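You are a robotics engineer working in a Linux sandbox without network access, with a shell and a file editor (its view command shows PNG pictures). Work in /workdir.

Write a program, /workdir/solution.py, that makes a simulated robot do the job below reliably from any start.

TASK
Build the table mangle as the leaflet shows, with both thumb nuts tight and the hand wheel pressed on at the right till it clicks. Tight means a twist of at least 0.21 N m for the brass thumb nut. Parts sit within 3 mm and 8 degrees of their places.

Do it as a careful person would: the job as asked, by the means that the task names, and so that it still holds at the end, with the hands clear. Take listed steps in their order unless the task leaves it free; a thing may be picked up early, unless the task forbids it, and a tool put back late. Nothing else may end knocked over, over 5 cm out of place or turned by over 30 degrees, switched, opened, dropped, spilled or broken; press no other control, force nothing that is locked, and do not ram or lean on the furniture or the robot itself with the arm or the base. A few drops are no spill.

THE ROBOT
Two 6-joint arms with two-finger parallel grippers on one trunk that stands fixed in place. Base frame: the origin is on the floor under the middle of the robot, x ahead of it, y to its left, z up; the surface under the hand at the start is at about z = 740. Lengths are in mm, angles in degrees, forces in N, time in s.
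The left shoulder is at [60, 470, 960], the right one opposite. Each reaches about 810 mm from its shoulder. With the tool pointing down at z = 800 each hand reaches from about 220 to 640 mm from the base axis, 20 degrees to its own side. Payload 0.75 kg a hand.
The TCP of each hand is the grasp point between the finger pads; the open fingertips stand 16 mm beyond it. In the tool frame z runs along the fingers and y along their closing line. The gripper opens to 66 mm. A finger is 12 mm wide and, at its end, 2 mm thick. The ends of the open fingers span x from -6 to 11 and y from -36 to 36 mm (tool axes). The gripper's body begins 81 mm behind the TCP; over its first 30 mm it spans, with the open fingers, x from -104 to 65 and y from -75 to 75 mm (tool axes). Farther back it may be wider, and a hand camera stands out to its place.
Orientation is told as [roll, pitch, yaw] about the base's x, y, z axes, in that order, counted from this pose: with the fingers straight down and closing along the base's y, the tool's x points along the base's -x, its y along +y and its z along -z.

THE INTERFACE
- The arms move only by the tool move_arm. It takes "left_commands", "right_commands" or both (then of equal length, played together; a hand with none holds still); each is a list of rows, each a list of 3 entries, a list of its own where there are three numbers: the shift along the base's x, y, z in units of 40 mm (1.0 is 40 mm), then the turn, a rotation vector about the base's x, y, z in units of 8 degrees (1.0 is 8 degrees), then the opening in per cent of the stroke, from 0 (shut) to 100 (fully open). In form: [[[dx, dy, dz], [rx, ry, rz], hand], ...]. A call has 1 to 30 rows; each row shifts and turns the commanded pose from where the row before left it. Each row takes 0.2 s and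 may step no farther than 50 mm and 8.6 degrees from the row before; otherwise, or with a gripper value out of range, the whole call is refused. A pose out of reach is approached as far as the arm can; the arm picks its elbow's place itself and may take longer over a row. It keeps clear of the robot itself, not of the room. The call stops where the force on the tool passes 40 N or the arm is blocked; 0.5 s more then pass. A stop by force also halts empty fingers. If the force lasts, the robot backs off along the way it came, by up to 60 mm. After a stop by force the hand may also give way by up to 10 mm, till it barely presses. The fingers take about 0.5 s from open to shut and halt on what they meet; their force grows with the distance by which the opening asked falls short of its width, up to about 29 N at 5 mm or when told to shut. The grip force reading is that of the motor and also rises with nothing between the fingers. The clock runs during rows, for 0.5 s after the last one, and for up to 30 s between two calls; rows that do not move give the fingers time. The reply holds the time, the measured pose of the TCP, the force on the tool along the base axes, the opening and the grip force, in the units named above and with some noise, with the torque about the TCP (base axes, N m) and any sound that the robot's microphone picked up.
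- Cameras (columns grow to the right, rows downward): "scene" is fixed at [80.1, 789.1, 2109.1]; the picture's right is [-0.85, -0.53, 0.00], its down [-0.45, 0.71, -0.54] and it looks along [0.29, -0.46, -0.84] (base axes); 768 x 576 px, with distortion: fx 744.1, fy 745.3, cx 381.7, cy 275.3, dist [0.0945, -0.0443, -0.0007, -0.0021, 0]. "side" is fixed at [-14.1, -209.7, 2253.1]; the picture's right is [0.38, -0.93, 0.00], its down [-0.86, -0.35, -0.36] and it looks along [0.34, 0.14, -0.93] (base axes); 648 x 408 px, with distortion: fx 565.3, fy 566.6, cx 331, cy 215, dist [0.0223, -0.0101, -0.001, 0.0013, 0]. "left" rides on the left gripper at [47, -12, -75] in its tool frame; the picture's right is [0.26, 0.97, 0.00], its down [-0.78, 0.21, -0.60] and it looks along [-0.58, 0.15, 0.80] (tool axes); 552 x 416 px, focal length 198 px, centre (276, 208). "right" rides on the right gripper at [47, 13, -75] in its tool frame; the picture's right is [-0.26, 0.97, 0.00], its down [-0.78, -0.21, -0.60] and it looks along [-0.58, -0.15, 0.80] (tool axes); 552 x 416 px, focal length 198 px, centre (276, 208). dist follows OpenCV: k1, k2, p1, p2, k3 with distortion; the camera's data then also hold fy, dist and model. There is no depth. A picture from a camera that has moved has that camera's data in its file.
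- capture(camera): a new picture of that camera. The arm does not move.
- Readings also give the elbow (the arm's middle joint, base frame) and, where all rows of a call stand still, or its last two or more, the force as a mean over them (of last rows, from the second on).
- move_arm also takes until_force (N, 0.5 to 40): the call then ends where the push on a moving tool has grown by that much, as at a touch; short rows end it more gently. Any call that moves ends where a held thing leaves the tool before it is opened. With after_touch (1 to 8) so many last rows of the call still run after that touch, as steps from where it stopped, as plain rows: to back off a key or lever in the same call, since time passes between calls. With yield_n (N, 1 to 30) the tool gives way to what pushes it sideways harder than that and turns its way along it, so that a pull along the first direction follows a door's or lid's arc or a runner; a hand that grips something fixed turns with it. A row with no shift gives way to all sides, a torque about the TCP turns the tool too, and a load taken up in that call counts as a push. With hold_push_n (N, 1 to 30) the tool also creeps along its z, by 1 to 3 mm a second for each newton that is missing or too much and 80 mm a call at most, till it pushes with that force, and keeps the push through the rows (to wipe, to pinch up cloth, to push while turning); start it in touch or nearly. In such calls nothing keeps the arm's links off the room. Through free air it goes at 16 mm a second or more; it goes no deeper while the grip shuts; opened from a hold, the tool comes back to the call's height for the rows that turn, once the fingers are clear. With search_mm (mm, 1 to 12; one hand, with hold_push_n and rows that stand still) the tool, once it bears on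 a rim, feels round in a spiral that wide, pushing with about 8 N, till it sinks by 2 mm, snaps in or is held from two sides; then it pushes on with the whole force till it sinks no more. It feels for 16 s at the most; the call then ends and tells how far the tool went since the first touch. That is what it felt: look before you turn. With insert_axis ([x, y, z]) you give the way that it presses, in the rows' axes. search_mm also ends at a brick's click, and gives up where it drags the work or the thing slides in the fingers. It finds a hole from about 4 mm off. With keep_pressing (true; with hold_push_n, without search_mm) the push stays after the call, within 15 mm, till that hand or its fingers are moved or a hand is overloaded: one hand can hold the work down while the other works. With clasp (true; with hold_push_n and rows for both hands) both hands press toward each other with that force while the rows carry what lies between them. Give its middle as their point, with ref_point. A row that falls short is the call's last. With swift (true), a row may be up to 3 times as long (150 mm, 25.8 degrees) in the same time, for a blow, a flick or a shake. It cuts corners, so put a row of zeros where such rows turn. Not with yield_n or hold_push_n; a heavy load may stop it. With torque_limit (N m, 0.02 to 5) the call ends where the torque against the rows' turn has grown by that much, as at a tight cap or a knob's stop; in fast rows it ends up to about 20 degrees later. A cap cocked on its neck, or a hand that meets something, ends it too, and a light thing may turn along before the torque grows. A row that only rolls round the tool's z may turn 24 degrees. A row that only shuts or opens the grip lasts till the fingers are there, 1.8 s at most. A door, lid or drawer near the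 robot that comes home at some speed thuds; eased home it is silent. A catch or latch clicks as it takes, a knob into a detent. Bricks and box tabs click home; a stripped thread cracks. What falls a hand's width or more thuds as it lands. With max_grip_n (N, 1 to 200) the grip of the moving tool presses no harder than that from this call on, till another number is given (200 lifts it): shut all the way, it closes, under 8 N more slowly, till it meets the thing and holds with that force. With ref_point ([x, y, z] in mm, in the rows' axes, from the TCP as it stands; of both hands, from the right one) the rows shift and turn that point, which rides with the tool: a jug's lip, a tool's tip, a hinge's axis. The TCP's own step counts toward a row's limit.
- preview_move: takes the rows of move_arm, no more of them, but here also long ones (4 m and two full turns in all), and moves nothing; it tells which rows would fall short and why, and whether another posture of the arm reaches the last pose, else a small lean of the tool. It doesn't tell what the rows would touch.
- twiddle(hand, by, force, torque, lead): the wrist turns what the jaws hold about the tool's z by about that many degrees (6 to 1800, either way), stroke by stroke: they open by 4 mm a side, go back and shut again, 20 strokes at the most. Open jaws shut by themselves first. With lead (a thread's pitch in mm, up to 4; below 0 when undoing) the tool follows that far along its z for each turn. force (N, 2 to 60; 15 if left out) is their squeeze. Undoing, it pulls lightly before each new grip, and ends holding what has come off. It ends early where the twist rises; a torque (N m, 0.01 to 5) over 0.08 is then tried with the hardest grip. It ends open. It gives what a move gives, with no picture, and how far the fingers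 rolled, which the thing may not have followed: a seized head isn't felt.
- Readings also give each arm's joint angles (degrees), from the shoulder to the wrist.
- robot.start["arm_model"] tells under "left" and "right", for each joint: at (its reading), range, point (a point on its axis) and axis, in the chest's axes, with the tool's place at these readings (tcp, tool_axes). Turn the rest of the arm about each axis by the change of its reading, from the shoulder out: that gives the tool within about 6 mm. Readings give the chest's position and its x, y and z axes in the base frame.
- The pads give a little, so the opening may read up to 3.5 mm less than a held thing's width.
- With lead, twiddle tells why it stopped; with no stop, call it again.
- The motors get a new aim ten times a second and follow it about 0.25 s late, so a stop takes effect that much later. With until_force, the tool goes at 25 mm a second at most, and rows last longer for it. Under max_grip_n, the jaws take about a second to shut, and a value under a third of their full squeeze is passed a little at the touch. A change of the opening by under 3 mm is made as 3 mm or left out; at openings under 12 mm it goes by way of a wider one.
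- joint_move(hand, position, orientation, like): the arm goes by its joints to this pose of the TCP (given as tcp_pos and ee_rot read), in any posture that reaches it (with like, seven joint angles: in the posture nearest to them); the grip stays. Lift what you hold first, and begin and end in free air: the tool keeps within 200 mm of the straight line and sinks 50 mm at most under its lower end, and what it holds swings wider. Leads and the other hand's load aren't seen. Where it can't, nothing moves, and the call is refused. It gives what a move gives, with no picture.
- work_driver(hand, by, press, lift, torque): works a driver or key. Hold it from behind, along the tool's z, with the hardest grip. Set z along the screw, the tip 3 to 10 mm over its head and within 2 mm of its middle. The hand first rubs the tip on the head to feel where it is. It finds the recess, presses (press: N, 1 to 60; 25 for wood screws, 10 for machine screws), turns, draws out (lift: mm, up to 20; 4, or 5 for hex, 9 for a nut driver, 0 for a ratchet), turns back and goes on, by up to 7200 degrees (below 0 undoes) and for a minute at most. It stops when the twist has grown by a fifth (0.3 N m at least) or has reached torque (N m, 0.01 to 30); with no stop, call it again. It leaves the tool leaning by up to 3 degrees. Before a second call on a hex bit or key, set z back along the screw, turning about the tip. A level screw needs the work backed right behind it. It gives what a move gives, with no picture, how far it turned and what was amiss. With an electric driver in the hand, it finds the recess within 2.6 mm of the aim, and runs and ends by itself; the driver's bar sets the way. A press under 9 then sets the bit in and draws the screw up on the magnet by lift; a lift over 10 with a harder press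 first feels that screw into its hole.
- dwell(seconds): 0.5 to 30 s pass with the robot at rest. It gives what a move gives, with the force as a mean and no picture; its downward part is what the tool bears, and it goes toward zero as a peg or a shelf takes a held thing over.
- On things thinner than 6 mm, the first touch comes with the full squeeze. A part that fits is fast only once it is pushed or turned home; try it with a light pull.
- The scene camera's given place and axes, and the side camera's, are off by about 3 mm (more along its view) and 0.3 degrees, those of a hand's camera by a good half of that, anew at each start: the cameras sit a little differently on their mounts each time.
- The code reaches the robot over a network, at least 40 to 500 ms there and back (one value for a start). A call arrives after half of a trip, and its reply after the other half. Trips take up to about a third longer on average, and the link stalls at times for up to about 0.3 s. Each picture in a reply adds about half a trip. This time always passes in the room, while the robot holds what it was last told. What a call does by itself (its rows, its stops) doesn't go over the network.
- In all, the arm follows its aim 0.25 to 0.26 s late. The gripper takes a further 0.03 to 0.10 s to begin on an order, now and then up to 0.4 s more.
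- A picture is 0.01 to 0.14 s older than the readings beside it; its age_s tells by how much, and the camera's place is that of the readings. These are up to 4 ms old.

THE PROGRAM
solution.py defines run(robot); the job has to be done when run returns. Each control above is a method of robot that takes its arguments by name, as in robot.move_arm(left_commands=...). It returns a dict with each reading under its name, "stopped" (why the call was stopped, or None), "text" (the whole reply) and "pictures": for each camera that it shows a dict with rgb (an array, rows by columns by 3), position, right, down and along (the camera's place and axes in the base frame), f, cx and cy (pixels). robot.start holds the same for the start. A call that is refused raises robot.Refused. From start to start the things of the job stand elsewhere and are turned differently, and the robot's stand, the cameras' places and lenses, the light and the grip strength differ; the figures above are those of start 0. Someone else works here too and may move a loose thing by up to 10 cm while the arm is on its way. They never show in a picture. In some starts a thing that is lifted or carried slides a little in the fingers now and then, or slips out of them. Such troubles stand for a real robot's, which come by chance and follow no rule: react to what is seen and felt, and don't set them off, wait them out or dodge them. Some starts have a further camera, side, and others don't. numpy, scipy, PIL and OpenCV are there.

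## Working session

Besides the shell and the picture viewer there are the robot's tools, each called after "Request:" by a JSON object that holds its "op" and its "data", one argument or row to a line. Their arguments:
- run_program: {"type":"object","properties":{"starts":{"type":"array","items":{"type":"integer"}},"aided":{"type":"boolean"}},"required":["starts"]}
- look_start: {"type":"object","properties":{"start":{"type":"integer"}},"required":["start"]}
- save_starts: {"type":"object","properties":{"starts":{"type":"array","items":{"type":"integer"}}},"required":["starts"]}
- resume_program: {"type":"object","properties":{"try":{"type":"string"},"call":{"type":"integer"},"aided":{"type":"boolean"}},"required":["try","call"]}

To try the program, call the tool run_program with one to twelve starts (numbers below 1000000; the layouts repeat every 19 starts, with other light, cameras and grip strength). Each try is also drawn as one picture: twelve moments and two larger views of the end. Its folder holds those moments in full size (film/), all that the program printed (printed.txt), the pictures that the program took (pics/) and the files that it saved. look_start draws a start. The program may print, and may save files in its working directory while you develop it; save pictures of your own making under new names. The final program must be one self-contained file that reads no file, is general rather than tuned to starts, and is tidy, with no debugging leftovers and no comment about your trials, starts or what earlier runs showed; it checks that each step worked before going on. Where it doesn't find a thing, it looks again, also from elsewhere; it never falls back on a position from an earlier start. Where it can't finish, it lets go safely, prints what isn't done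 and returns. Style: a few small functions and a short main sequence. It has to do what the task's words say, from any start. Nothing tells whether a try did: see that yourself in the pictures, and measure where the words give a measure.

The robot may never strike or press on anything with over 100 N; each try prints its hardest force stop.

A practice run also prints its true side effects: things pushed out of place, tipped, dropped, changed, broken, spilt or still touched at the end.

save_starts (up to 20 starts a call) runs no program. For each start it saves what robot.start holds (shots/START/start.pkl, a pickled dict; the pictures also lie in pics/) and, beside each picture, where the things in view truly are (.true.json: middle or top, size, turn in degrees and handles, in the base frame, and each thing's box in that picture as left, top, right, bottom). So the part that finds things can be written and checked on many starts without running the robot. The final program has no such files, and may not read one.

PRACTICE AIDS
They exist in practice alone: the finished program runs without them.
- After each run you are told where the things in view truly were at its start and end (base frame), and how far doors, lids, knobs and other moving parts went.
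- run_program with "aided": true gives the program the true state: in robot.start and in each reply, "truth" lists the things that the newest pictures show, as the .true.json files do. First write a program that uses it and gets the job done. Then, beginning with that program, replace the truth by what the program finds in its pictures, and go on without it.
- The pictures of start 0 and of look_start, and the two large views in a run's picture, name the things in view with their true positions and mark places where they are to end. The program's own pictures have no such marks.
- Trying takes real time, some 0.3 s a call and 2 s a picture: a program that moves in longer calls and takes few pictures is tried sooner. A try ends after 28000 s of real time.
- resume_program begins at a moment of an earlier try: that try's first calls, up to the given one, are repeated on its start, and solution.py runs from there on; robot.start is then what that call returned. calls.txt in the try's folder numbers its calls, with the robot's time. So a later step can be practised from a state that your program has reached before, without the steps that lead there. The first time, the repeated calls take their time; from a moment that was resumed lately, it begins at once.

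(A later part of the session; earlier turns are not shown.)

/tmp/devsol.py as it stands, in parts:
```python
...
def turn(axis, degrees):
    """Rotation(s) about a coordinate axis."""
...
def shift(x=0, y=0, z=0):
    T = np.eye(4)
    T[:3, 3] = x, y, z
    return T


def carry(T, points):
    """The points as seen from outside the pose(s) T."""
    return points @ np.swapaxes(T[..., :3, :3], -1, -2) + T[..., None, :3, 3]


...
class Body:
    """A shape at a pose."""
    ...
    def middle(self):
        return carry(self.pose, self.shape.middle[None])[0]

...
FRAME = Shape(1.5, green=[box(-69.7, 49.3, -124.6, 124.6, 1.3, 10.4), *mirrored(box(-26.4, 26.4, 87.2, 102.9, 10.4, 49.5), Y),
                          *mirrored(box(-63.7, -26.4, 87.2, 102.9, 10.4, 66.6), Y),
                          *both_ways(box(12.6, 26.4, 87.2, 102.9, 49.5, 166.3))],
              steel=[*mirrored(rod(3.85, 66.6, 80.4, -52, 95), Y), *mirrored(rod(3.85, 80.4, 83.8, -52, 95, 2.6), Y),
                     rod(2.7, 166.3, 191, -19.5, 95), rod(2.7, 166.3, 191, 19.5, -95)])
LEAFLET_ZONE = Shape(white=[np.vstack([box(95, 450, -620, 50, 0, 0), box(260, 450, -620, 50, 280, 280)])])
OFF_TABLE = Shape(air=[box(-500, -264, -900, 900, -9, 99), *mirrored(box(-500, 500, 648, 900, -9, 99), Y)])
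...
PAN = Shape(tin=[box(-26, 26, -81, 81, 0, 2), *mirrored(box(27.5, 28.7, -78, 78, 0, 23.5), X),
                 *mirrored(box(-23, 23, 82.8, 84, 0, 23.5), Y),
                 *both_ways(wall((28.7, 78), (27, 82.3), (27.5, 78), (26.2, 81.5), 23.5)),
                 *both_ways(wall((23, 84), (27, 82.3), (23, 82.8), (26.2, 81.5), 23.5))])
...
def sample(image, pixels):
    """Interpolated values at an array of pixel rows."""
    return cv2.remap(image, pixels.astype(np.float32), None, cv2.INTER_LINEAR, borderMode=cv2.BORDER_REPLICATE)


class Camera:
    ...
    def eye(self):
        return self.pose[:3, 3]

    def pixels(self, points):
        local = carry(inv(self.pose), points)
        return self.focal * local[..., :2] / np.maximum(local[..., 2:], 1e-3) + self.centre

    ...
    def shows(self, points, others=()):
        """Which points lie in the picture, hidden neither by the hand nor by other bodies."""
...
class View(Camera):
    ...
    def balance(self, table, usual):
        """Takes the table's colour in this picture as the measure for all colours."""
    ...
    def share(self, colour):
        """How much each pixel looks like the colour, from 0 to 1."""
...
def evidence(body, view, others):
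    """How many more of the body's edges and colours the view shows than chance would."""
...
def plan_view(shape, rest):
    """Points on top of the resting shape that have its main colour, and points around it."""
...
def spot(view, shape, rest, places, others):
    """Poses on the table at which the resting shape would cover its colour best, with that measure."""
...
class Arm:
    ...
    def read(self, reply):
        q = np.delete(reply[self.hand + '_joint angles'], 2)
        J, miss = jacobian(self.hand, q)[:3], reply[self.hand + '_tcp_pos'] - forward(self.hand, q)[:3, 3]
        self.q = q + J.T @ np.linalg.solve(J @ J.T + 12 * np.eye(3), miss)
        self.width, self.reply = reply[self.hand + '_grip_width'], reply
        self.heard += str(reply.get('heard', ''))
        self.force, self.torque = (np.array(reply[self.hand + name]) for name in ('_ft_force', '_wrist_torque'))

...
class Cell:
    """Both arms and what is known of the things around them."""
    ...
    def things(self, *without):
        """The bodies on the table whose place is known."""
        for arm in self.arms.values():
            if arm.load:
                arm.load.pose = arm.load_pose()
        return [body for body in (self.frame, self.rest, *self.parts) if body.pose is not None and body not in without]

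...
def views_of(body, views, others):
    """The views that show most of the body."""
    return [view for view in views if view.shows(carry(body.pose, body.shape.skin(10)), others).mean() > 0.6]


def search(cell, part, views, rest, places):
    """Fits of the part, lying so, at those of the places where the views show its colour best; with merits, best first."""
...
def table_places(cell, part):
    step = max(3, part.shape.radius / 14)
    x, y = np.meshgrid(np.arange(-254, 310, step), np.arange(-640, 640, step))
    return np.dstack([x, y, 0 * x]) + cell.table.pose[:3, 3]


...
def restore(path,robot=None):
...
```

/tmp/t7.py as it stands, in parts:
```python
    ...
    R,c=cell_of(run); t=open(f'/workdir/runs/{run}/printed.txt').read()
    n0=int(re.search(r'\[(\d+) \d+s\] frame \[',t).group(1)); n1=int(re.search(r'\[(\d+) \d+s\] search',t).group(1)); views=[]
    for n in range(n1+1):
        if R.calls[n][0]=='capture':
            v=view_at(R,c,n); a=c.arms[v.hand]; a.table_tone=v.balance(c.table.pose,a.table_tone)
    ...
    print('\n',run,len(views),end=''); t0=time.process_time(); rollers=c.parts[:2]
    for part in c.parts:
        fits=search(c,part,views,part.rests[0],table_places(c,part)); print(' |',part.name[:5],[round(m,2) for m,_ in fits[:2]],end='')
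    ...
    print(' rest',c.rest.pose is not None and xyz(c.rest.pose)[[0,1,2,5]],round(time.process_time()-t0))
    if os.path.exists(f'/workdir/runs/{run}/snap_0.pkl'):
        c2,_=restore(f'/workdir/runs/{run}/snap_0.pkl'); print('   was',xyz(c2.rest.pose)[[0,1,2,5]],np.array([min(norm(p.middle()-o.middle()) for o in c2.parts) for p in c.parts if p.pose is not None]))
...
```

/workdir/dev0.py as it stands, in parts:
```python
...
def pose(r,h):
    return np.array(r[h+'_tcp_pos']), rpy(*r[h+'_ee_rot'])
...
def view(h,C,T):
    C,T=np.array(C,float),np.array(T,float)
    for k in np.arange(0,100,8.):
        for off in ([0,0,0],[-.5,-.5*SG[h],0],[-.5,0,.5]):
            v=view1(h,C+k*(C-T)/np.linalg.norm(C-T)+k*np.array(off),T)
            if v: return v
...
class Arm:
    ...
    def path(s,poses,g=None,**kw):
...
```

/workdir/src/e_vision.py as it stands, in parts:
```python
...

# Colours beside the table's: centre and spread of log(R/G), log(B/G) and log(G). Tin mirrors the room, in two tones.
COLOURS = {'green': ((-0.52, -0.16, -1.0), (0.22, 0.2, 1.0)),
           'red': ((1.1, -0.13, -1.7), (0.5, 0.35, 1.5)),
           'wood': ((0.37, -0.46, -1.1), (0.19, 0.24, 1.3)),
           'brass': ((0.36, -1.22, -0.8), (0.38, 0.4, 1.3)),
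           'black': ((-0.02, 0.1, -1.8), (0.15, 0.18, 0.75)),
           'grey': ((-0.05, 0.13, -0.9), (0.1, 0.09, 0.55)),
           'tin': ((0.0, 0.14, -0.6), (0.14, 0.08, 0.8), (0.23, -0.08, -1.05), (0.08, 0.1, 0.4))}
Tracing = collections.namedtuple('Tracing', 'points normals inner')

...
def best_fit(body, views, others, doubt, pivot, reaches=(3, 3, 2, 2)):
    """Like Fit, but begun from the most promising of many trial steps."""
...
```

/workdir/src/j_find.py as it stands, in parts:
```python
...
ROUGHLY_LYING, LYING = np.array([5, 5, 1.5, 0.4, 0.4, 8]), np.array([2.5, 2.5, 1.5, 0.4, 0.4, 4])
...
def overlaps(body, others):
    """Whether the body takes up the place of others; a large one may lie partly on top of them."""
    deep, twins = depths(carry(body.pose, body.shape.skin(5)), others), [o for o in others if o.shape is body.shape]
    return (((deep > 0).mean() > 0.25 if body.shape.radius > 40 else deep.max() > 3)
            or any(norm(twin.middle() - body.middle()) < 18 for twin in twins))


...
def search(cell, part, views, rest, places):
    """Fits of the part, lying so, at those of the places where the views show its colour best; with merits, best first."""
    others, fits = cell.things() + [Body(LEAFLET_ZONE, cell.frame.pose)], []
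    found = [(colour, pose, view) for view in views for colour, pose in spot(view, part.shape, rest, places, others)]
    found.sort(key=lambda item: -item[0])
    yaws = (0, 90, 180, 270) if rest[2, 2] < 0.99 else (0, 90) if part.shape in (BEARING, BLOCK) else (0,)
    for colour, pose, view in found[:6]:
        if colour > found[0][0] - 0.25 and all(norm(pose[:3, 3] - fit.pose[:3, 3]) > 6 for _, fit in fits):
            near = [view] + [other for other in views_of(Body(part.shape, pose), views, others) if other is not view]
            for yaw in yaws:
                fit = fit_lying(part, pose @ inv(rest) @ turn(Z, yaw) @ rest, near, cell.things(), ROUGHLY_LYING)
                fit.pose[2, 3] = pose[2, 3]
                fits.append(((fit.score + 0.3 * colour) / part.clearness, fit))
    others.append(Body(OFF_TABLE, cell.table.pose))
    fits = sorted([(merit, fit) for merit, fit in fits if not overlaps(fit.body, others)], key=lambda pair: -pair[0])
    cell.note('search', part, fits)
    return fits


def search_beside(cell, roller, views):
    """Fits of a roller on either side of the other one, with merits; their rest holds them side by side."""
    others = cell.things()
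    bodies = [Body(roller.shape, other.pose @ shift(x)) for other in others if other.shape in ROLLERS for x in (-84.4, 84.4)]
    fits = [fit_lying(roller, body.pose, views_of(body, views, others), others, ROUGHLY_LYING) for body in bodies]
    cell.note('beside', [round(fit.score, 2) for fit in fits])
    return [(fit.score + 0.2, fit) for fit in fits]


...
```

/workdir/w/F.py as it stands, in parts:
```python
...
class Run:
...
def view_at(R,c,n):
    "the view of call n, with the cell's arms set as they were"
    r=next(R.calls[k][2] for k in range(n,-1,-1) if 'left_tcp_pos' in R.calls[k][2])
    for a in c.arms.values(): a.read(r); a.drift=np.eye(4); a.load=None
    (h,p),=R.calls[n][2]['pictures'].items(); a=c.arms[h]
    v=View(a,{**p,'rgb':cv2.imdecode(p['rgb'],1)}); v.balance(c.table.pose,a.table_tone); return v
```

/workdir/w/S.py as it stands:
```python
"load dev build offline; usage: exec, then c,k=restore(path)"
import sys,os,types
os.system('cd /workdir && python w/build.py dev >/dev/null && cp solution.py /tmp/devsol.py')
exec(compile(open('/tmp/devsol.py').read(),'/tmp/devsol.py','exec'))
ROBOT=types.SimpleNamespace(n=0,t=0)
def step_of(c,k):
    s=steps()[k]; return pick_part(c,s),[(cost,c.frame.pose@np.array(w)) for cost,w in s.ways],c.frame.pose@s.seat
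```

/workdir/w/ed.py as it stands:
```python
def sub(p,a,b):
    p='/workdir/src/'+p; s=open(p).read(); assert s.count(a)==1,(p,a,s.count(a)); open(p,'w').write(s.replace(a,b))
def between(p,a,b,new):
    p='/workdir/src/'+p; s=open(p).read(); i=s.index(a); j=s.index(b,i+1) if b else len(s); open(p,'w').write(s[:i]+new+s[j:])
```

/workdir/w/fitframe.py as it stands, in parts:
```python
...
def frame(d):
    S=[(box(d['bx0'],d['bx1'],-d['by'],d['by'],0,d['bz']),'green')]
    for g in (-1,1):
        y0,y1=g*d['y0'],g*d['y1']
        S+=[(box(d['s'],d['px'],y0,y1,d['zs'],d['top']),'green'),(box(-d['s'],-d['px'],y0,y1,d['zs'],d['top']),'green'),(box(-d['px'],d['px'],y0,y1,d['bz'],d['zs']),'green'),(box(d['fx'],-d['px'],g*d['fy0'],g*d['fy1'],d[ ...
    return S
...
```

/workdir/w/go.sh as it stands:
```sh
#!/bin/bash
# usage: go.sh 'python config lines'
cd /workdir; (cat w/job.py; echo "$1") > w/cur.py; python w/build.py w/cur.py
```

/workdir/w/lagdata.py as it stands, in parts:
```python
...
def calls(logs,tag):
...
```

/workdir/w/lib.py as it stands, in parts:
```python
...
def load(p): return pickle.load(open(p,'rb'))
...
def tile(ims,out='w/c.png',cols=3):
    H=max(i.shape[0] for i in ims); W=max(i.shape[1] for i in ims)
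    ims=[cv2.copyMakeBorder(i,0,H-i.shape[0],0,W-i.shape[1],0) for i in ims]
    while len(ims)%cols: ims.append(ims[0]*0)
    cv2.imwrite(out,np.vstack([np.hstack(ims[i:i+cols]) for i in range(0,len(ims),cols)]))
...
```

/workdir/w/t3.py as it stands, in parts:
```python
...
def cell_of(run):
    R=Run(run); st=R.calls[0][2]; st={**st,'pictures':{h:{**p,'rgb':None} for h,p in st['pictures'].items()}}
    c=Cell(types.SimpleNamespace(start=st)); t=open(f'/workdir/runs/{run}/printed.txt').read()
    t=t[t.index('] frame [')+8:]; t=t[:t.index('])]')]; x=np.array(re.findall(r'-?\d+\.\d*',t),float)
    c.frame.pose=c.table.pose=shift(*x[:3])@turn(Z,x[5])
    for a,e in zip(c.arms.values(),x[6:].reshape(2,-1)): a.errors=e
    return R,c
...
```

View /tmp/a.jpg

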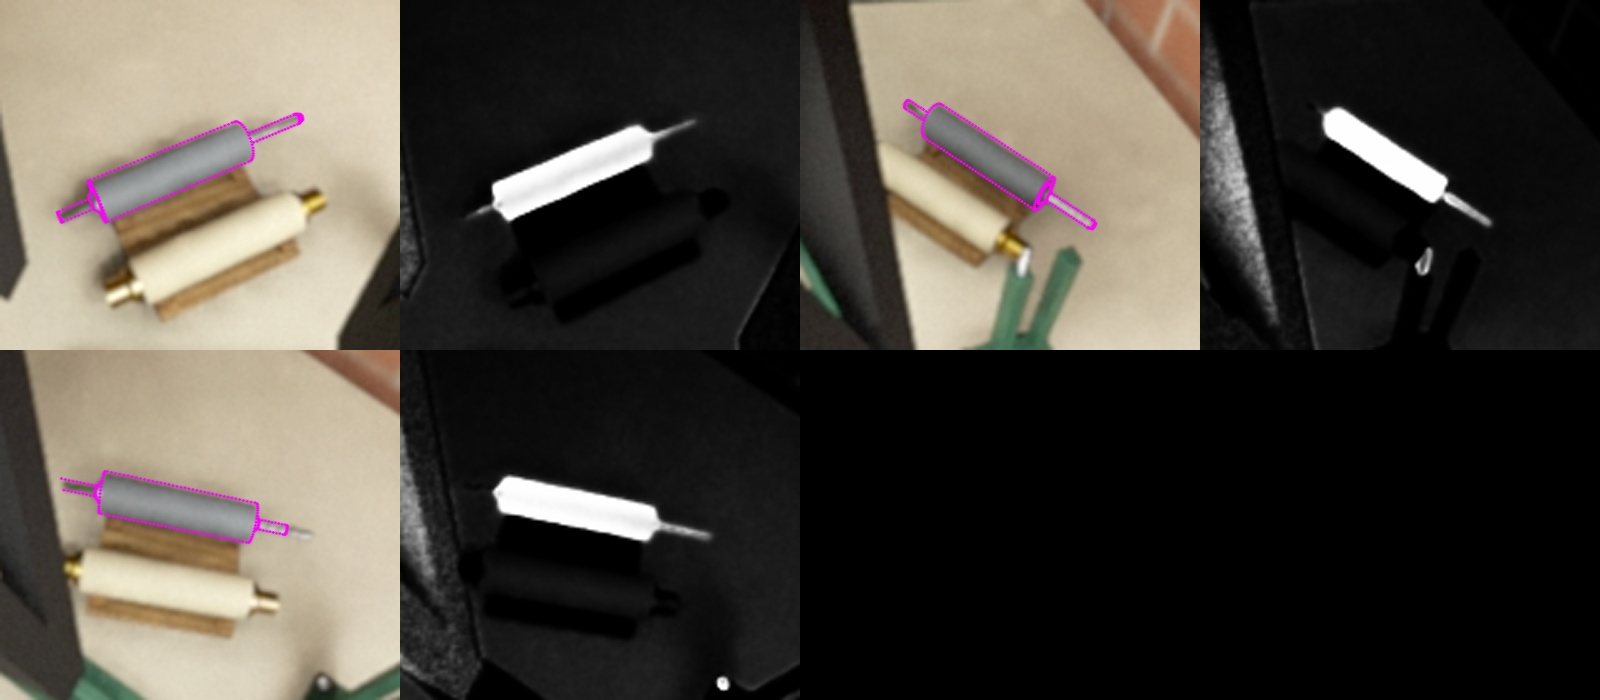

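```bash
cd /workdir && python - <<'E'
s=open('/tmp/t7.py').read()
s=s.replace("views=[]\n","views=[]\n    if '77' in run: n1=100\n").replace("    for part in c.parts:","    for part in c.parts[:5]:")
s=s.replace("    if os.path.exists","""    g=c.parts[0]; V=views_of(g,views,c.things(g)); print('   dir',[[round(evidence(Body(g.shape,g.pose@T),v,c.things(g))) for T in g.look_alikes] for v in V],end=' near ')
    for f in [f for f in R.fits if f['kind'] in('loose','seat') and f['name']=='grey roller']:
        v=R.view(f,False); print(f['kind'][0],[round(evidence(Body(g.shape,f['pose']@T),v,[Body(FRAME,f['frame'])])) for T in g.look_alikes],end='')
    print()
    if 0 and os.path.exists""")
open('/tmp/t7.py','w').write(s)
E
(timeout 560 python -u /tmp/t7.py 054_start77 054_start88 054_start79 054_start83 054_start84 054_start76 > /tmp/o1.txt 2>&1 &) ; sleep 5; timeout 550 python -u /tmp/t7.py 054_start78 054_start80 054_start81 054_start85 054_start86 054_start87 ; sleep 10; cat /tmp/o1.txt
```

```text
 054_start78 4 | grey  [0.93, 0.91]  beside ([],) | cream [0.95, 0.47]  beside ([0.75, 0.06],) | top b [1.07, 1.07] | hand  [1.05] | drip  [1.08, 1.04] rest [656.6 453.6 739.7 -18. ] 10
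   dir [[62, 51], [125, 101]] near l [53, 34]l [26, 8]s [63, 63]

 054_start80 4 | grey  [0.87]  beside ([],) | cream [0.9, 0.3]  beside ([0.72, 0.0],) | top b [0.95, 0.95] | hand  [0.85] | drip  [0.87, 0.29] rest [682.6 445.6 739.9  -5.3] 8
   dir [[132, 115]] near l [56, 38]l [40, 22]s [67, 67]

 054_start81 4 | grey  [0.93, 0.9]  beside ([],) | cream [0.9, 0.86]  beside ([0.71, 0.01],) | top b [1.08] | hand  [1.01, 0.99] | drip  [1.07, 0.39] rest [661.9 385.6 740.7   7.9] 11
   dir [[72, 50], [73, 77], [108, 79]] near l [43, 26]l [41, 21]s [61, 65]

 054_start85 4 | grey  [1.0, 0.97]  beside ([],) | cream [0.89, 0.83]  beside ([0.69, 0.02],) | top b [1.01, 1.01] | hand  []MISSING | drip  [0.93, 0.48] rest [634.7 406.6 740.5  18.7] 21
   dir [[120, 81], [60, 41], [40, 30], [130, 106]] near l [45, 29]l [39, 22]s [64, 68]

 054_start86 4 | grey  [1.01]  beside ([],) | cream [0.92, 0.91]  beside ([0.76, 0.0],) | top b [1.08, 1.07] | hand  [0.97] | drip  [1.01, 0.97] rest [615.5 385.5 740.1  -2. ] 8
   dir [[136, 107]] near l [79, 59]l [66, 49]s [62, 61]

 054_start87 4 | grey  [0.86, 0.52]  beside ([],) | cream [0.87, 0.45]  beside ([0.73, 0.05],) | top b [1.04, 1.03] | hand  [1.01] | drip  [0.98] rest [660.3 392.1 739.4 -22.6] 9
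   dir [[90, 73]] near l [52, 33]l [35, 19]s [62, 61]

 054_start77 8 | grey  [0.84]  beside ([],) | cream [0.37, 0.32]  beside ([0.56, 0.07],) | top b [0.95, 0.95] | hand  [0.94] | drip  [0.95, 0.95] rest [652.9 454.2 739.   27.2] 17
   dir [[49, 35], [107, 73]] near 

 054_start88 4 | grey  [0.87]  beside ([],) | cream []  beside ([0.56, 0.02],) | top b [0.85, 0.84] | hand  [0.94, 0.92] | drip  [0.89] rest [699.  420.3 738.7 -34.7] 10
   dir [[84, 67]] near 

 054_start79 4 | grey  [0.93, 0.9]  beside ([],) | cream [0.9, 0.9]  beside ([0.72, 0.03],) | top b [0.97, 0.97] | hand  [1.01] | drip  [0.96] rest [623.5 441.2 739.7  14.3] 10
   dir [[87, 56], [81, 81], [96, 82]] near l [35, 19]l [24, 4]s [54, 54]

 054_start83 4 | grey  [0.91, 0.89]  beside ([],) | cream [0.83, 0.83]  beside ([0.67, 0.02],) | top b [0.97, 0.88] | hand  [0.97] | drip  [0.32, 0.25]MISSING rest [747.8 330.4 739.3 -20. ] 19
   dir [[110, 78], [108, 76], [122, 88], [88, 74]] near 

 054_start84 4 | grey  [0.96]  beside ([],) | cream [0.93, 0.9]  beside ([0.74, 0.03],) | top b [1.08, 1.07] | hand  [1.01, 0.99] | drip  [1.08, 1.05] rest [623.5 457.5 739.5  17.3] 13
   dir [[52, 61], [67, 63]] near l [67, 45]l [35, 18]l [36, 18]s [76, 72]

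 054_start76 4 | grey  [0.96, 0.95]  beside ([],) | cream [0.92, 0.9]  beside ([0.77, 0.12],) | top b [1.03, 1.03] | hand  [1.06]
```

```bash
cd /workdir && grep -h -m1 'search hand' runs/054_start85/printed.txt | cut -c1-150; grep -h -m1 'search drip' runs/054_start83/printed.txt | cut -c1-150; grep -h '] frame \[' runs/054_start8[35]/printed.txt | cut -c1-80; ls shots | tr '\n' ' '; python - <<'E'
import json,glob
seen=set()
for f in sorted(glob.glob('/workdir/shots/*/pics/*scene.true.json')):
    n=int(f.split('/')[3])
    if n%19 in seen: continue
    seen.add(n%19); L=json.load(open(f)); L=L if isinstance(L,list) else L.get('things',L)
    d={t['name']:t for t in L}
    if len(seen)==1: print(list(d))
    fr=[t for t in L if 'frame' in t['name']][0]; c=lambda t:t.get('centre',t.get('top'))
    print(n%19,'frame',c(fr)[:2],[(t['name'][:7],[round(x) for x in c(t)[:2]],[round(x) for x in t['size']],round(t['yaw'])) for t in L if any(k in t['name'] for k in('table','leaflet','card','wheel')) and t is not fr])
E
```

```text
[103 155s] search hand wheel [0.93, 0.88] 0.64 [ 672.7 -283.6  740.5    0.    -0.2  -11.8]
[91 161s] search drip pan [0.87, 0.4, 0.33, 0.3] 0.54 [ 435.6 -295.2  740.3    0.     0.1    6.4]
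[77 140s] frame [590.2 101.3 740.3   0.    0.    0.3] 18 [array([-0. ,  0.2, -0.
[87 135s] frame [587.   99.5 740.5   0.    0.    0.1] 18 [array([-0.8, -0.3,  0.
0 1 10 11 12 13 14 15 16 17 18 2 3 4 5 6 7 8 9 ['drip pan', 'wooden bearing', 'pressure block', 'rubber buffer', 'grey roller', 'cream roller', 'top bar', 'feed board', 'brass thumb nut', 'hand wheel']Traceback (most recent call last):
  File "<stdin>", line 9, in <module>
IndexError: list index out of range
```

```bash
cd /workdir && cat > /tmp/t8.py <<'E'
__name__='x'; exec(open('/workdir/w/t3.py').read())
Cell.note=lambda c,k,*a:None
run='054_start83'; R,c=cell_of(run); t=open(f'/workdir/runs/{run}/printed.txt').read()
n0=int(re.search(r'\[(\d+) \d+s\] frame \[',t).group(1)); ims=[]; g=c.parts[4]
for n in range(92):
    if R.calls[n][0]=='capture':
        v=view_at(R,c,n); a=c.arms[v.hand]; a.table_tone=v.balance(c.table.pose,a.table_tone)
        if n>n0:
            print(n,a.table_tone*10,[(round(s,2),xyz(T)[[0,1,5]]) for s,T in spot(v,g.shape,g.rests[0],table_places(c,g),c.things()+[Body(LEAFLET_ZONE,c.frame.pose)])])
            ims.append(np.hstack([v.rgb[...,::-1],np.dstack([v.share('tin')]*3)*255]))
cv2.imwrite('/tmp/a.jpg',np.uint8(np.vstack(ims[:2])))
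E
timeout 500 python -u /tmp/t8.py
```

```text
80 [ 0.8 -2.  52.9] [(0.66, array([810.1, 358.8, -19.4])), (0.39, array([336.5, 356.7,   0. ])), (0.38, array([ 342.3,  267.6, -175.7]))]
82 [ 0.8 -2.  52.4] [(0.75, array([810.1, 339.6, -19.4])), (0.42, array([840.9, 425.2, 161.9])), (0.41, array([342.9,  75.6,  -2.6]))]
87 [ 0.8 -1.8 51.9] [(0.85, array([810.1, 326.8, -19.4])), (0.37, array([ 460. , -243.8,  111.7])), (0.36, array([840.9, 412.4, 161.9]))]
89 [ 0.8 -1.8 50.3] [(0.87, array([808.9, 303.6, 161.9])), (0.4, array([846.8, 385.7, 150.8]))]
91 [ 0.8 -1.8 51.1] [(0.87, array([808.9, 303.6, 161.9])), (0.4, array([846.8, 385.7, 150.8]))]
```

View /tmp/a.jpg

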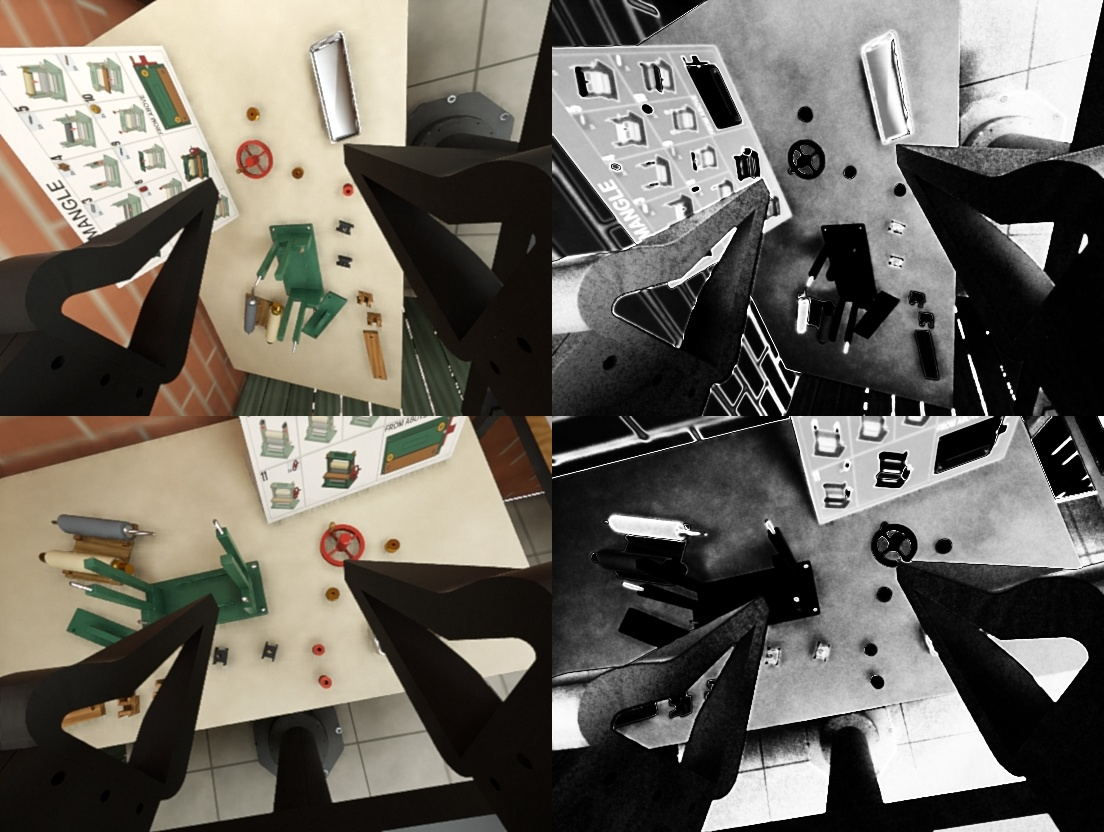

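```bash
cd /workdir && cat > /tmp/t6.py <<'E'
exec(open('/workdir/w/F.py').read())
import warnings; warnings.simplefilter('ignore')
D=[]; inside,ring=plan_view(PAN,np.eye(4))
for d in sorted(glob.glob('/workdir/runs/054_*')+glob.glob('/workdir/runs/04[2457]_*')):
    run=d.split('/')[-1]; logs=sorted(glob.glob(d+'/log*.pkl'))
    if not os.path.exists(d+'/snap_0.pkl') or not logs: continue
    R=Run.__new__(Run); R.calls=[e for e in load(logs[0]) if 'refused' not in e[2]]
    try: c,k=restore(d+'/snap_0.pkl')
    except Exception as e: print(run,e); continue
    N=load(d+'/snap_0.pkl')['n']
    if len(R.calls)<N or R.calls[0][2]['t']>1: continue
    pan=[p for p in c.parts if p.shape is PAN][0]
    for n in list(range(N,5,-1))+([256,258,260] if '83' in run else []):
        if R.calls[n][0]!='capture': continue
        if n>200: pan.pose=shift(529,474,740)@turn(Z,50+90)
        v=view_at(R,c,n); p,r=carry(pan.pose,inside),carry(pan.pose,ring)
        if v.shows(p,c.things(pan)).mean()>.7 and norm(v.eye()-p[0])<560 and v.eye()[2]>1020:
            r=r[r[:,0]>c.frame.pose[0,3]-260]
            D.append((run,n,*[sample(v.tones,v.pixels(x[v.shows(x,c.things(pan))])[None])[0] for x in (p,r)]))
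    del R
pickle.dump(D,open('/tmp/tin.pkl','wb')); print(len(D),len({d[0] for d in D}))
E
timeout 550 python -u /tmp/t6.py | cut -c1-200; cat > /tmp/t9.py <<'E'
import pickle,numpy as np
from scipy.optimize import minimize
np.set_printoptions(precision=2,suppress=True,linewidth=200)
D=pickle.load(open('/tmp/tin.pkl','rb'))
A=np.vstack([x for d in D for x in d[2:]]); idx=np.cumsum([0]+[len(x) for d in D for x in d[2:]])
def con(x):
    off=np.min([(((A-c)/s)**2).sum(1) for c,s in np.reshape(x,(-1,2,3))],0); m=np.add.reduceat(1/(1+off**3/8),idx[:-1])/np.diff(idx); return m[::2]-m[1::2]
def rep(x): print(np.reshape(x,(-1,6)),np.percentile(con(x),[0,2,5,10,25,50]))
rep([0,.14,-.6,.14,.08,.8]); x0=np.array([-.08,.19,.1,.08,.055,.5,.03,.1,-.8,.12,.08,.5,.23,-.08,-1.05,.08,.1,.4]); rep(x0)
sc=np.tile([.03,.03,.2],6)
r=minimize(lambda u:np.log(np.exp(-6*con(x0+u*sc)).mean())+.02*(u**2).sum(),0*x0); rep(x0+r.x*sc)
c=con(x0+r.x*sc); print([(D[i][:2],round(c[i],2)) for i in np.argsort(c)[:6]])
E
timeout 300 python /tmp/t9.py
```

```text
47 17
[[ 0.    0.14 -0.6   0.14  0.08  0.8 ]] [-0.02  0.01  0.09  0.12  0.24  0.33]
[[-0.08  0.19  0.1   0.08  0.06  0.5 ]
 [ 0.03  0.1  -0.8   0.12  0.08  0.5 ]
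 [ 0.23 -0.08 -1.05  0.08  0.1   0.4 ]] [0.25 0.26 0.47 0.55 0.63 0.69]
[[-0.06  0.17 -0.04  0.1   0.05  0.73]
 [ 0.04  0.09 -0.92  0.13  0.09  0.37]
 [ 0.24 -0.07 -1.11  0.06  0.1   0.45]] [0.49 0.49 0.65 0.69 0.76 0.82]
[(('047_start42', 10), np.float64(0.49)), (('042_start28', 32), np.float64(0.49)), (('047_start53', 84), np.float64(0.64)), (('042_start22', 28), np.float64(0.65)), (('054_start86', 43), np.float64(0.69)), (('054_start86', 41), np.float64(0.7))]
```

```bash
cd /workdir && python - <<'E'
exec(open('/workdir/w/ed.py').read())
between('e_vision.py',"           'tin': (","Tracing =","""           'tin': ((-0.06, 0.17, -0.05), (0.1, 0.055, 0.7),
                   (0.04, 0.09, -0.9), (0.13, 0.09, 0.4),
                   (0.24, -0.07, -1.1), (0.07, 0.1, 0.45))}
""")
sub('e_vision.py',"in two tones","in several tones")
sub('j_find.py',"""    others.append(Body(OFF_TABLE, cell.table.pose))
    fits = sorted([(merit, fit) for merit, fit in fits if not overlaps(fit.body, others)]""","""    taken = cell.things() + [Body(OFF_TABLE, cell.table.pose)]
    fits = sorted([(merit, fit) for merit, fit in fits if not overlaps(fit.body, taken)]""")
s=open('/tmp/t6.py').read()
i=s.index("    pan=[p"); j=s.index("    del R")
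s=s[:i]+"""    for n in range(N,5,-1):
        if R.calls[n][0]!='capture': continue
        v=view_at(R,c,n)
        if v.eye()[2]<1020: continue
        for pan in c.parts:
            inside,ring=PV.setdefault(pan.name,None) or plan_view(pan.shape,pan.rests[0]); PV[pan.name]=inside,ring; T=pan.pose@inv(pan.rests[0])
            if norm(v.eye()-pan.middle())<500 and v.shows(carry(T,inside),c.things(pan)).mean()>.8:
                f=best_fit(pan,[v],c.things(pan),LYING,shift(*pan.middle())); T=f.pose@inv(pan.rests[0]); p,r=carry(T,inside),carry(T,ring)
                D.append((run,n,*[sample(v.tones,v.pixels(x[v.shows(x,c.things(pan))])[None])[0] for x in (p,r)],pan.name,pan.shape.colours[0]))
"""+s[j:]
open('/tmp/t6b.py','w').write(s.replace("D=[];","D=[]; PV={};").replace('tin.pkl','all.pkl').replace("pickle.dump(D,","pickle.dump((D,COLOURS),"))
E
timeout 570 python -u /tmp/t6b.py | cut -c1-200; cat > /tmp/t9.py <<'E'
import pickle,numpy as np
from scipy.optimize import minimize
np.set_printoptions(precision=2,suppress=True,linewidth=200)
DD,C=pickle.load(open('/tmp/all.pkl','rb'))
for name in sorted({d[4] for d in DD}):
    D=[d for d in DD if d[4]==name]
    A=np.vstack([x for d in D for x in d[2:4]]); idx=np.cumsum([0]+[len(x) for d in D for x in d[2:4]])
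    def con(x):
        off=np.min([(((A-c)/s)**2).sum(1) for c,s in np.reshape(x,(-1,2,3))],0); m=np.add.reduceat(1/(1+off**3/8),idx[:-1])/np.diff(idx); return m[::2]-m[1::2]
    x0=np.ravel(C[D[0][5]]); sc=np.repeat(x0.reshape(-1,2,3)[:,1:],2,1).ravel()*.35
    r=minimize(lambda u:np.log(np.exp(-6*con(x0+u*sc)).mean())+.03*(u**2).sum(),0*x0); x=x0+r.x*sc
    print(name,len(D),np.percentile(con(x0),[0,5,25,50]),np.percentile(con(x),[0,5,25,50]),x[:6])
E
timeout 300 python /tmp/t9.py
```

```text
1013 17
bearing 202 [0.18 0.32 0.63 0.79] [0.43 0.56 0.77 0.84] [ 0.34 -0.37 -1.    0.18  0.34  1.68]
buffer 216 [0.38 0.58 0.72 0.78] [0.46 0.66 0.78 0.82] [ 0.95 -0.1  -1.39  0.45  0.37  1.85]
cream roller 32 [0.2  0.21 0.28 0.34] [0.23 0.24 0.36 0.42] [ 0.38 -1.08 -1.08  0.42  0.44  1.51]
drip pan 31 [0.74 0.75 0.8  0.85] [0.76 0.79 0.85 0.88] [-0.06  0.17 -0.    0.11  0.05  0.86]
feed board 29 [0.59 0.75 0.85 0.9 ] [0.79 0.89 0.95 0.95] [ 0.31 -0.41 -0.74  0.12  0.29  1.4 ]
grey roller 21 [0.58 0.61 0.65 0.66] [0.57 0.63 0.71 0.78] [-0.04  0.11 -0.76  0.14  0.12  0.41]
hand wheel 48 [0.76 0.83 0.87 0.91] [0.84 0.89 0.91 0.95] [ 0.93 -0.13 -1.38  0.39  0.4   1.46]
pressure block 257 [0.32 0.37 0.6  0.72] [0.61 0.64 0.79 0.86] [-0.03  0.12 -1.19  0.16  0.16  0.54]
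thumb nut 131 [0.08 0.47 0.61 0.66] [0.27 0.67 0.72 0.77] [ 0.38 -1.02 -0.87  0.48  0.52  1.57]
top bar 46 [0.61 0.61 0.63 0.64] [0.68 0.7  0.73 0.76] [-0.43 -0.15 -0.87  0.31  0.2   0.58]
```

```bash
cd /workdir && python - <<'E'
exec(open('/workdir/w/ed.py').read())
sub('j_find.py',"fit.score + 0.2, fit","fit.score + 0.25, fit")
sub('j_find.py',"others, ROUGHLY_LYING) for body in bodies]","others, ROUGHLY_LYING * [1, 2, 0, 1, 1, 1])\n            for body in bodies]")
E
w/go.sh "RESUME='/workdir/runs/054_start83/snap_0.pkl'; LAST=0"; grep -h 'SNAP 0' runs/054_start{79,84,85}/printed.txt; cat w/out.sh
```

```text
2239 lines
[103 129s] == SNAP 0
[100 142s] == SNAP 0
[103 155s] == SNAP 0
#!/bin/bash
# usage: out.sh [run] [exclude regex]
cd /workdir; r=${1:-$(ls runs | tail -1)}; r=$(ls -d runs/$r* | head -1); grep -v '^$' $r/printed.txt | grep -Ev "${2:-search|\] frame  |\] settle|\] glide}" | sed -e 's/ sd \[.*//' -e 's/^\[\([0-9]*\) [0-9]*s\]/\1/' -e 's/  */ /g' | cut -c1-${3:-150}
```

Request:
{"op": "resume_program", "data": {
  "try": "054_start83",
  "call": 91
}}

```text
start 83: the program ran to its end; ended at 512 s after 194 calls; force stops 0; side effects: mangle pan is still touched; picture: runs/055_start83/film.png
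truly, at the start (base frame, mm): drip pan middle [434.0, -296.0, 752.0], turned -84.0 degrees; wooden bearing middle [392.0, 286.0, 753.0], turned -94.0 degrees; pressure block middle [454.0, 86.0, 754.0], turned -107.0 degrees; rubber buffer middle [368.0, -106.0, 752.0], turned -67.0 degrees; wooden bearing middle [412.0, 210.0, 753.0], turned -108.0 degrees; pressure block middle [444.0, -14.0, 754.0], turned -116.0 degrees; rubber buffer middle [429.0, -107.0, 752.0], turned -113.0 degrees; grey roller middle [782.0, 300.0, 768.0], turned 159.0 degrees; cream roller middle [708.0, 343.0, 768.0], turned -21.0 degrees; top bar middle [540.0, 311.0, 753.0], turned -122.0 degrees; feed board middle [393.0, 459.0, 746.0], turned -85.0 degrees; brass thumb nut middle [532.0, -160.0, 748.0], turned -64.0 degrees; brass thumb nut middle [606.0, -300.0, 748.0], turned -74.0 degrees; hand wheel middle [633.0, -205.0, 757.0], turned -66.0 degrees
truly, at the end (base frame, mm): drip pan middle [391.0, 44.0, 983.0], turned -86.0 degrees; wooden bearing middle [392.0, 286.0, 753.0], turned -94.0 degrees; rubber buffer middle [368.0, -106.0, 752.0], turned -67.0 degrees; wooden bearing middle [412.0, 210.0, 753.0], turned -108.0 degrees; pressure block middle [444.0, -14.0, 754.0], turned -116.0 degrees; rubber buffer middle [429.0, -107.0, 752.0], turned -113.0 degrees; grey roller middle [782.0, 300.0, 768.0], turned 159.0 degrees; cream roller middle [708.0, 343.0, 768.0], turned -21.0 degrees; top bar middle [540.0, 311.0, 753.0], turned -122.0 degrees; feed board middle [393.0, 459.0, 746.0], turned -85.0 degrees; brass thumb nut middle [532.0, -160.0, 748.0], turned -64.0 degrees; brass thumb nut middle [606.0, -300.0, 748.0], turned -74.0 degrees; hand wheel middle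 [633.0, -205.0, 757.0], turned -66.0 degrees
```

```bash
cd /workdir && w/out.sh 055 | head -90
```

```text
91 == SNAP 0
91 ===== 0 drip pan 0
91 take:r c1.3 w1 t54 az96v L28 z0
100 loose drip pan right 0.58 232 [-0.6 1.7 -0. -0.1 0. 0.7]
102 loose drip pan right 0.60 212 [ 0.9 0.1 0.5 0.1 -0. -0.2]
104 width 2.1 1.2 33.2 [-0.9 0.7 0.2 -0.1 0. -0.1]
105 held drip pan right 0.50 100 [ 0.1 -0.4 0.1 -0. -0.1 -0.2]
107 held drip pan right 0.61 80 [-0. 0.1 0. -0.2 0. 0.2]
107 pass:r c1.1 w1 t104 az20v L29 z271 >pass:l c0.4 w1 t47 az-1v L45 z271
115 held drip pan right 0.56 73 [-0.1 -0.2 0. -0. -0.2 0.2]
122 loose drip pan left 0.60 159 [ 0.2 -1. -3. -0.9 -0.1 0.2]
124 loose drip pan left 0.39 94 [ 0.2 -0.2 -0.3 -0.2 0.1 0.5]
126 width 2.1 1.2 33.0 [ 0.1 0.3 -0.3 -0.3 0.2 0.4]
127 held drip pan left 0.43 43 [-0. -0.1 0.1 0.5 -0. 0.3]
139 held drip pan left 0.63 45 [-0. -0. 0.1 -0.2 -0. -0.2]
139 put:l c3.0 w1 t17 az-21^ L14 z20
142 held drip pan left 0.45 32 [-0. 0.3 0. -0.1 -0. 0.4]
145 aside drip pan right 0.60 315 [-0. 0. -1.4 0.1 0.5 0.7]
153 held drip pan left 0.13 9 [ 0. 0.1 0. -0.1 0. 0.1]
the drip pan has shifted in the fingers
154 put:l c4.1 w1 t6 az-87^ L31 z0
157 held drip pan left 0.29 19 [ 0.7 0.2 -1.3 0.2 16.5 0.3]
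159 lay [-0.3 -1.8 -1.2 0. -0.2 -0.2]
170 flat drip pan left 0.60 591 [-4.1 -0.9 -1. -0.1 -0.1 0.7]
170 propped drip pan left 0.55 522 [ 0.1 0.6 0.2 0.1 -0.1 0.2]
170 merits 233 297 982 [370.7 87.4 752.1] [371.5 88.5 749.6]
170 take:l c2.3 w57 t6 az88v L20 z24
176 loose drip pan left 0.55 190 [-0.1 -0.5 -1.4 -0. 0. 0.7]
180 loose drip pan left 0.49 163 [-0.2 0.7 -0.2 0.1 0. 0.2]
182 width 57.5 57.4 32.6 [-0.1 0.4 0.3 0.2 -0. 0.2]
183 held drip pan left 0.49 162 [ 0. -0.1 0.1 -0.3 -0. 0.1]
187 held drip pan left 0.63 161 [0. 0. 0. 0. 0.1 0. ]
187 pass:l c2.9 w57 t121 az1^ L20 z286 >pass:r c2.0 w57 t42 az3v L17 z286
193 held drip pan left 0.50 126 [ 0. -0. 0.1 0. 0.2 0. ]
200 loose drip pan right 0.55 254 [ 2.7 1.4 0.5 -0.5 0.4 0.7]
203 loose drip pan right 0.37 193 [ 1.1 0.8 0.4 0.4 -0.4 0.3]
210 width 57.5 57.4 33.0 [-0.2 0.6 -0.2 0.3 -0.3 0.4]
211 held drip pan right 0.43 223 [-0.1 -0.1 -0.2 0.1 0.1 -0.7]
no free way for the left arm
214 pass:r c1.3 w57 t106 az40v L30 z271 >pass:l c0.9 w1 t30 az-114v L31 z271
no free way for the left arm
215 pass:r c1.1 w57 t122 az24v L22 z296 >pass:l c0.7 w1 t11 az-88^ L27 z296
no free way for the left arm
216 pass:r c1.0 w57 t84 az69v L26 z299 >pass:l c0.6 w1 t42 az-106^ L46 z299
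220 REFUSED joint_move it found no way there; nothing moved [-15. -55.2 0. 102.4 -6. 102.4 13.5]
228 held drip pan right 0.53 147 [-0. 0. 0. -0. 0.1 -0.1]
232 loose drip pan left 0.36 126 [-2.9 -2.1 0.5 -0.1 0.9 -0.4]
236 loose drip pan left 0.23 69 [ 0. 0.3 -0.3 0.2 0.1 -0.4]
the drip pan was not where it had been
237 pass:r c1.0 w57 t108 az59v L29 z262 >pass:l c0.6 w1 t21 az-93^ L42 z262
240 REFUSED joint_move it found no way there; nothing moved [ 54.3 32.9 0. 106.6 -3.9 -69.1 -14.7]
242 held drip pan right 0.61 170 [-0.3 0.2 -1.2 -0.4 8.4 0.9]
248 loose drip pan left 0.36 133 [-0.8 -0.8 -0.4 0.3 1.1 -0.1]
250 loose drip pan left 0.20 60 [-0. -0.1 -0.1 0.1 0.3 0.1]
the drip pan was not where it had been
251 pass:r c1.0 w57 t89 az80v L44 z280 >pass:l c0.6 w1 t48 az-117^ L32 z280
257 REFUSED joint_move it found no way there; nothing moved [ 33.1 6. 0. 111.9 119.7 55.5 -124. ]
260 held drip pan right 0.62 172 [-1.1 0. -0.2 -0.1 8.2 0.7]
267 loose drip pan left 0.36 130 [-0. -1.2 0.5 0.2 -0.8 0.7]
269 loose drip pan left 0.16 51 [0.6 0. 0.7 0.1 0.1 0.4]
the drip pan was not where it had been
270 pass:r c1.0 w57 t105 az81v L27 z242 >pass:l c0.6 w1 t41 az-119^ L39 z242
275 held drip pan right 0.59 147 [ 0.1 -0.2 -0.8 0.3 4.6 0.6]
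280 loose drip pan left 0.37 134 [ 0.1 -1.3 -0.3 0. -0.3 0.9]
282 loose drip pan left 0.13 45 [ 0.3 0.1 0.6 -0.1 0. 0.1]
the drip pan was not where it had been
282 FAILED the drip pan is not in its place
282 == SNAP 100
cpu 65 calls 282
```

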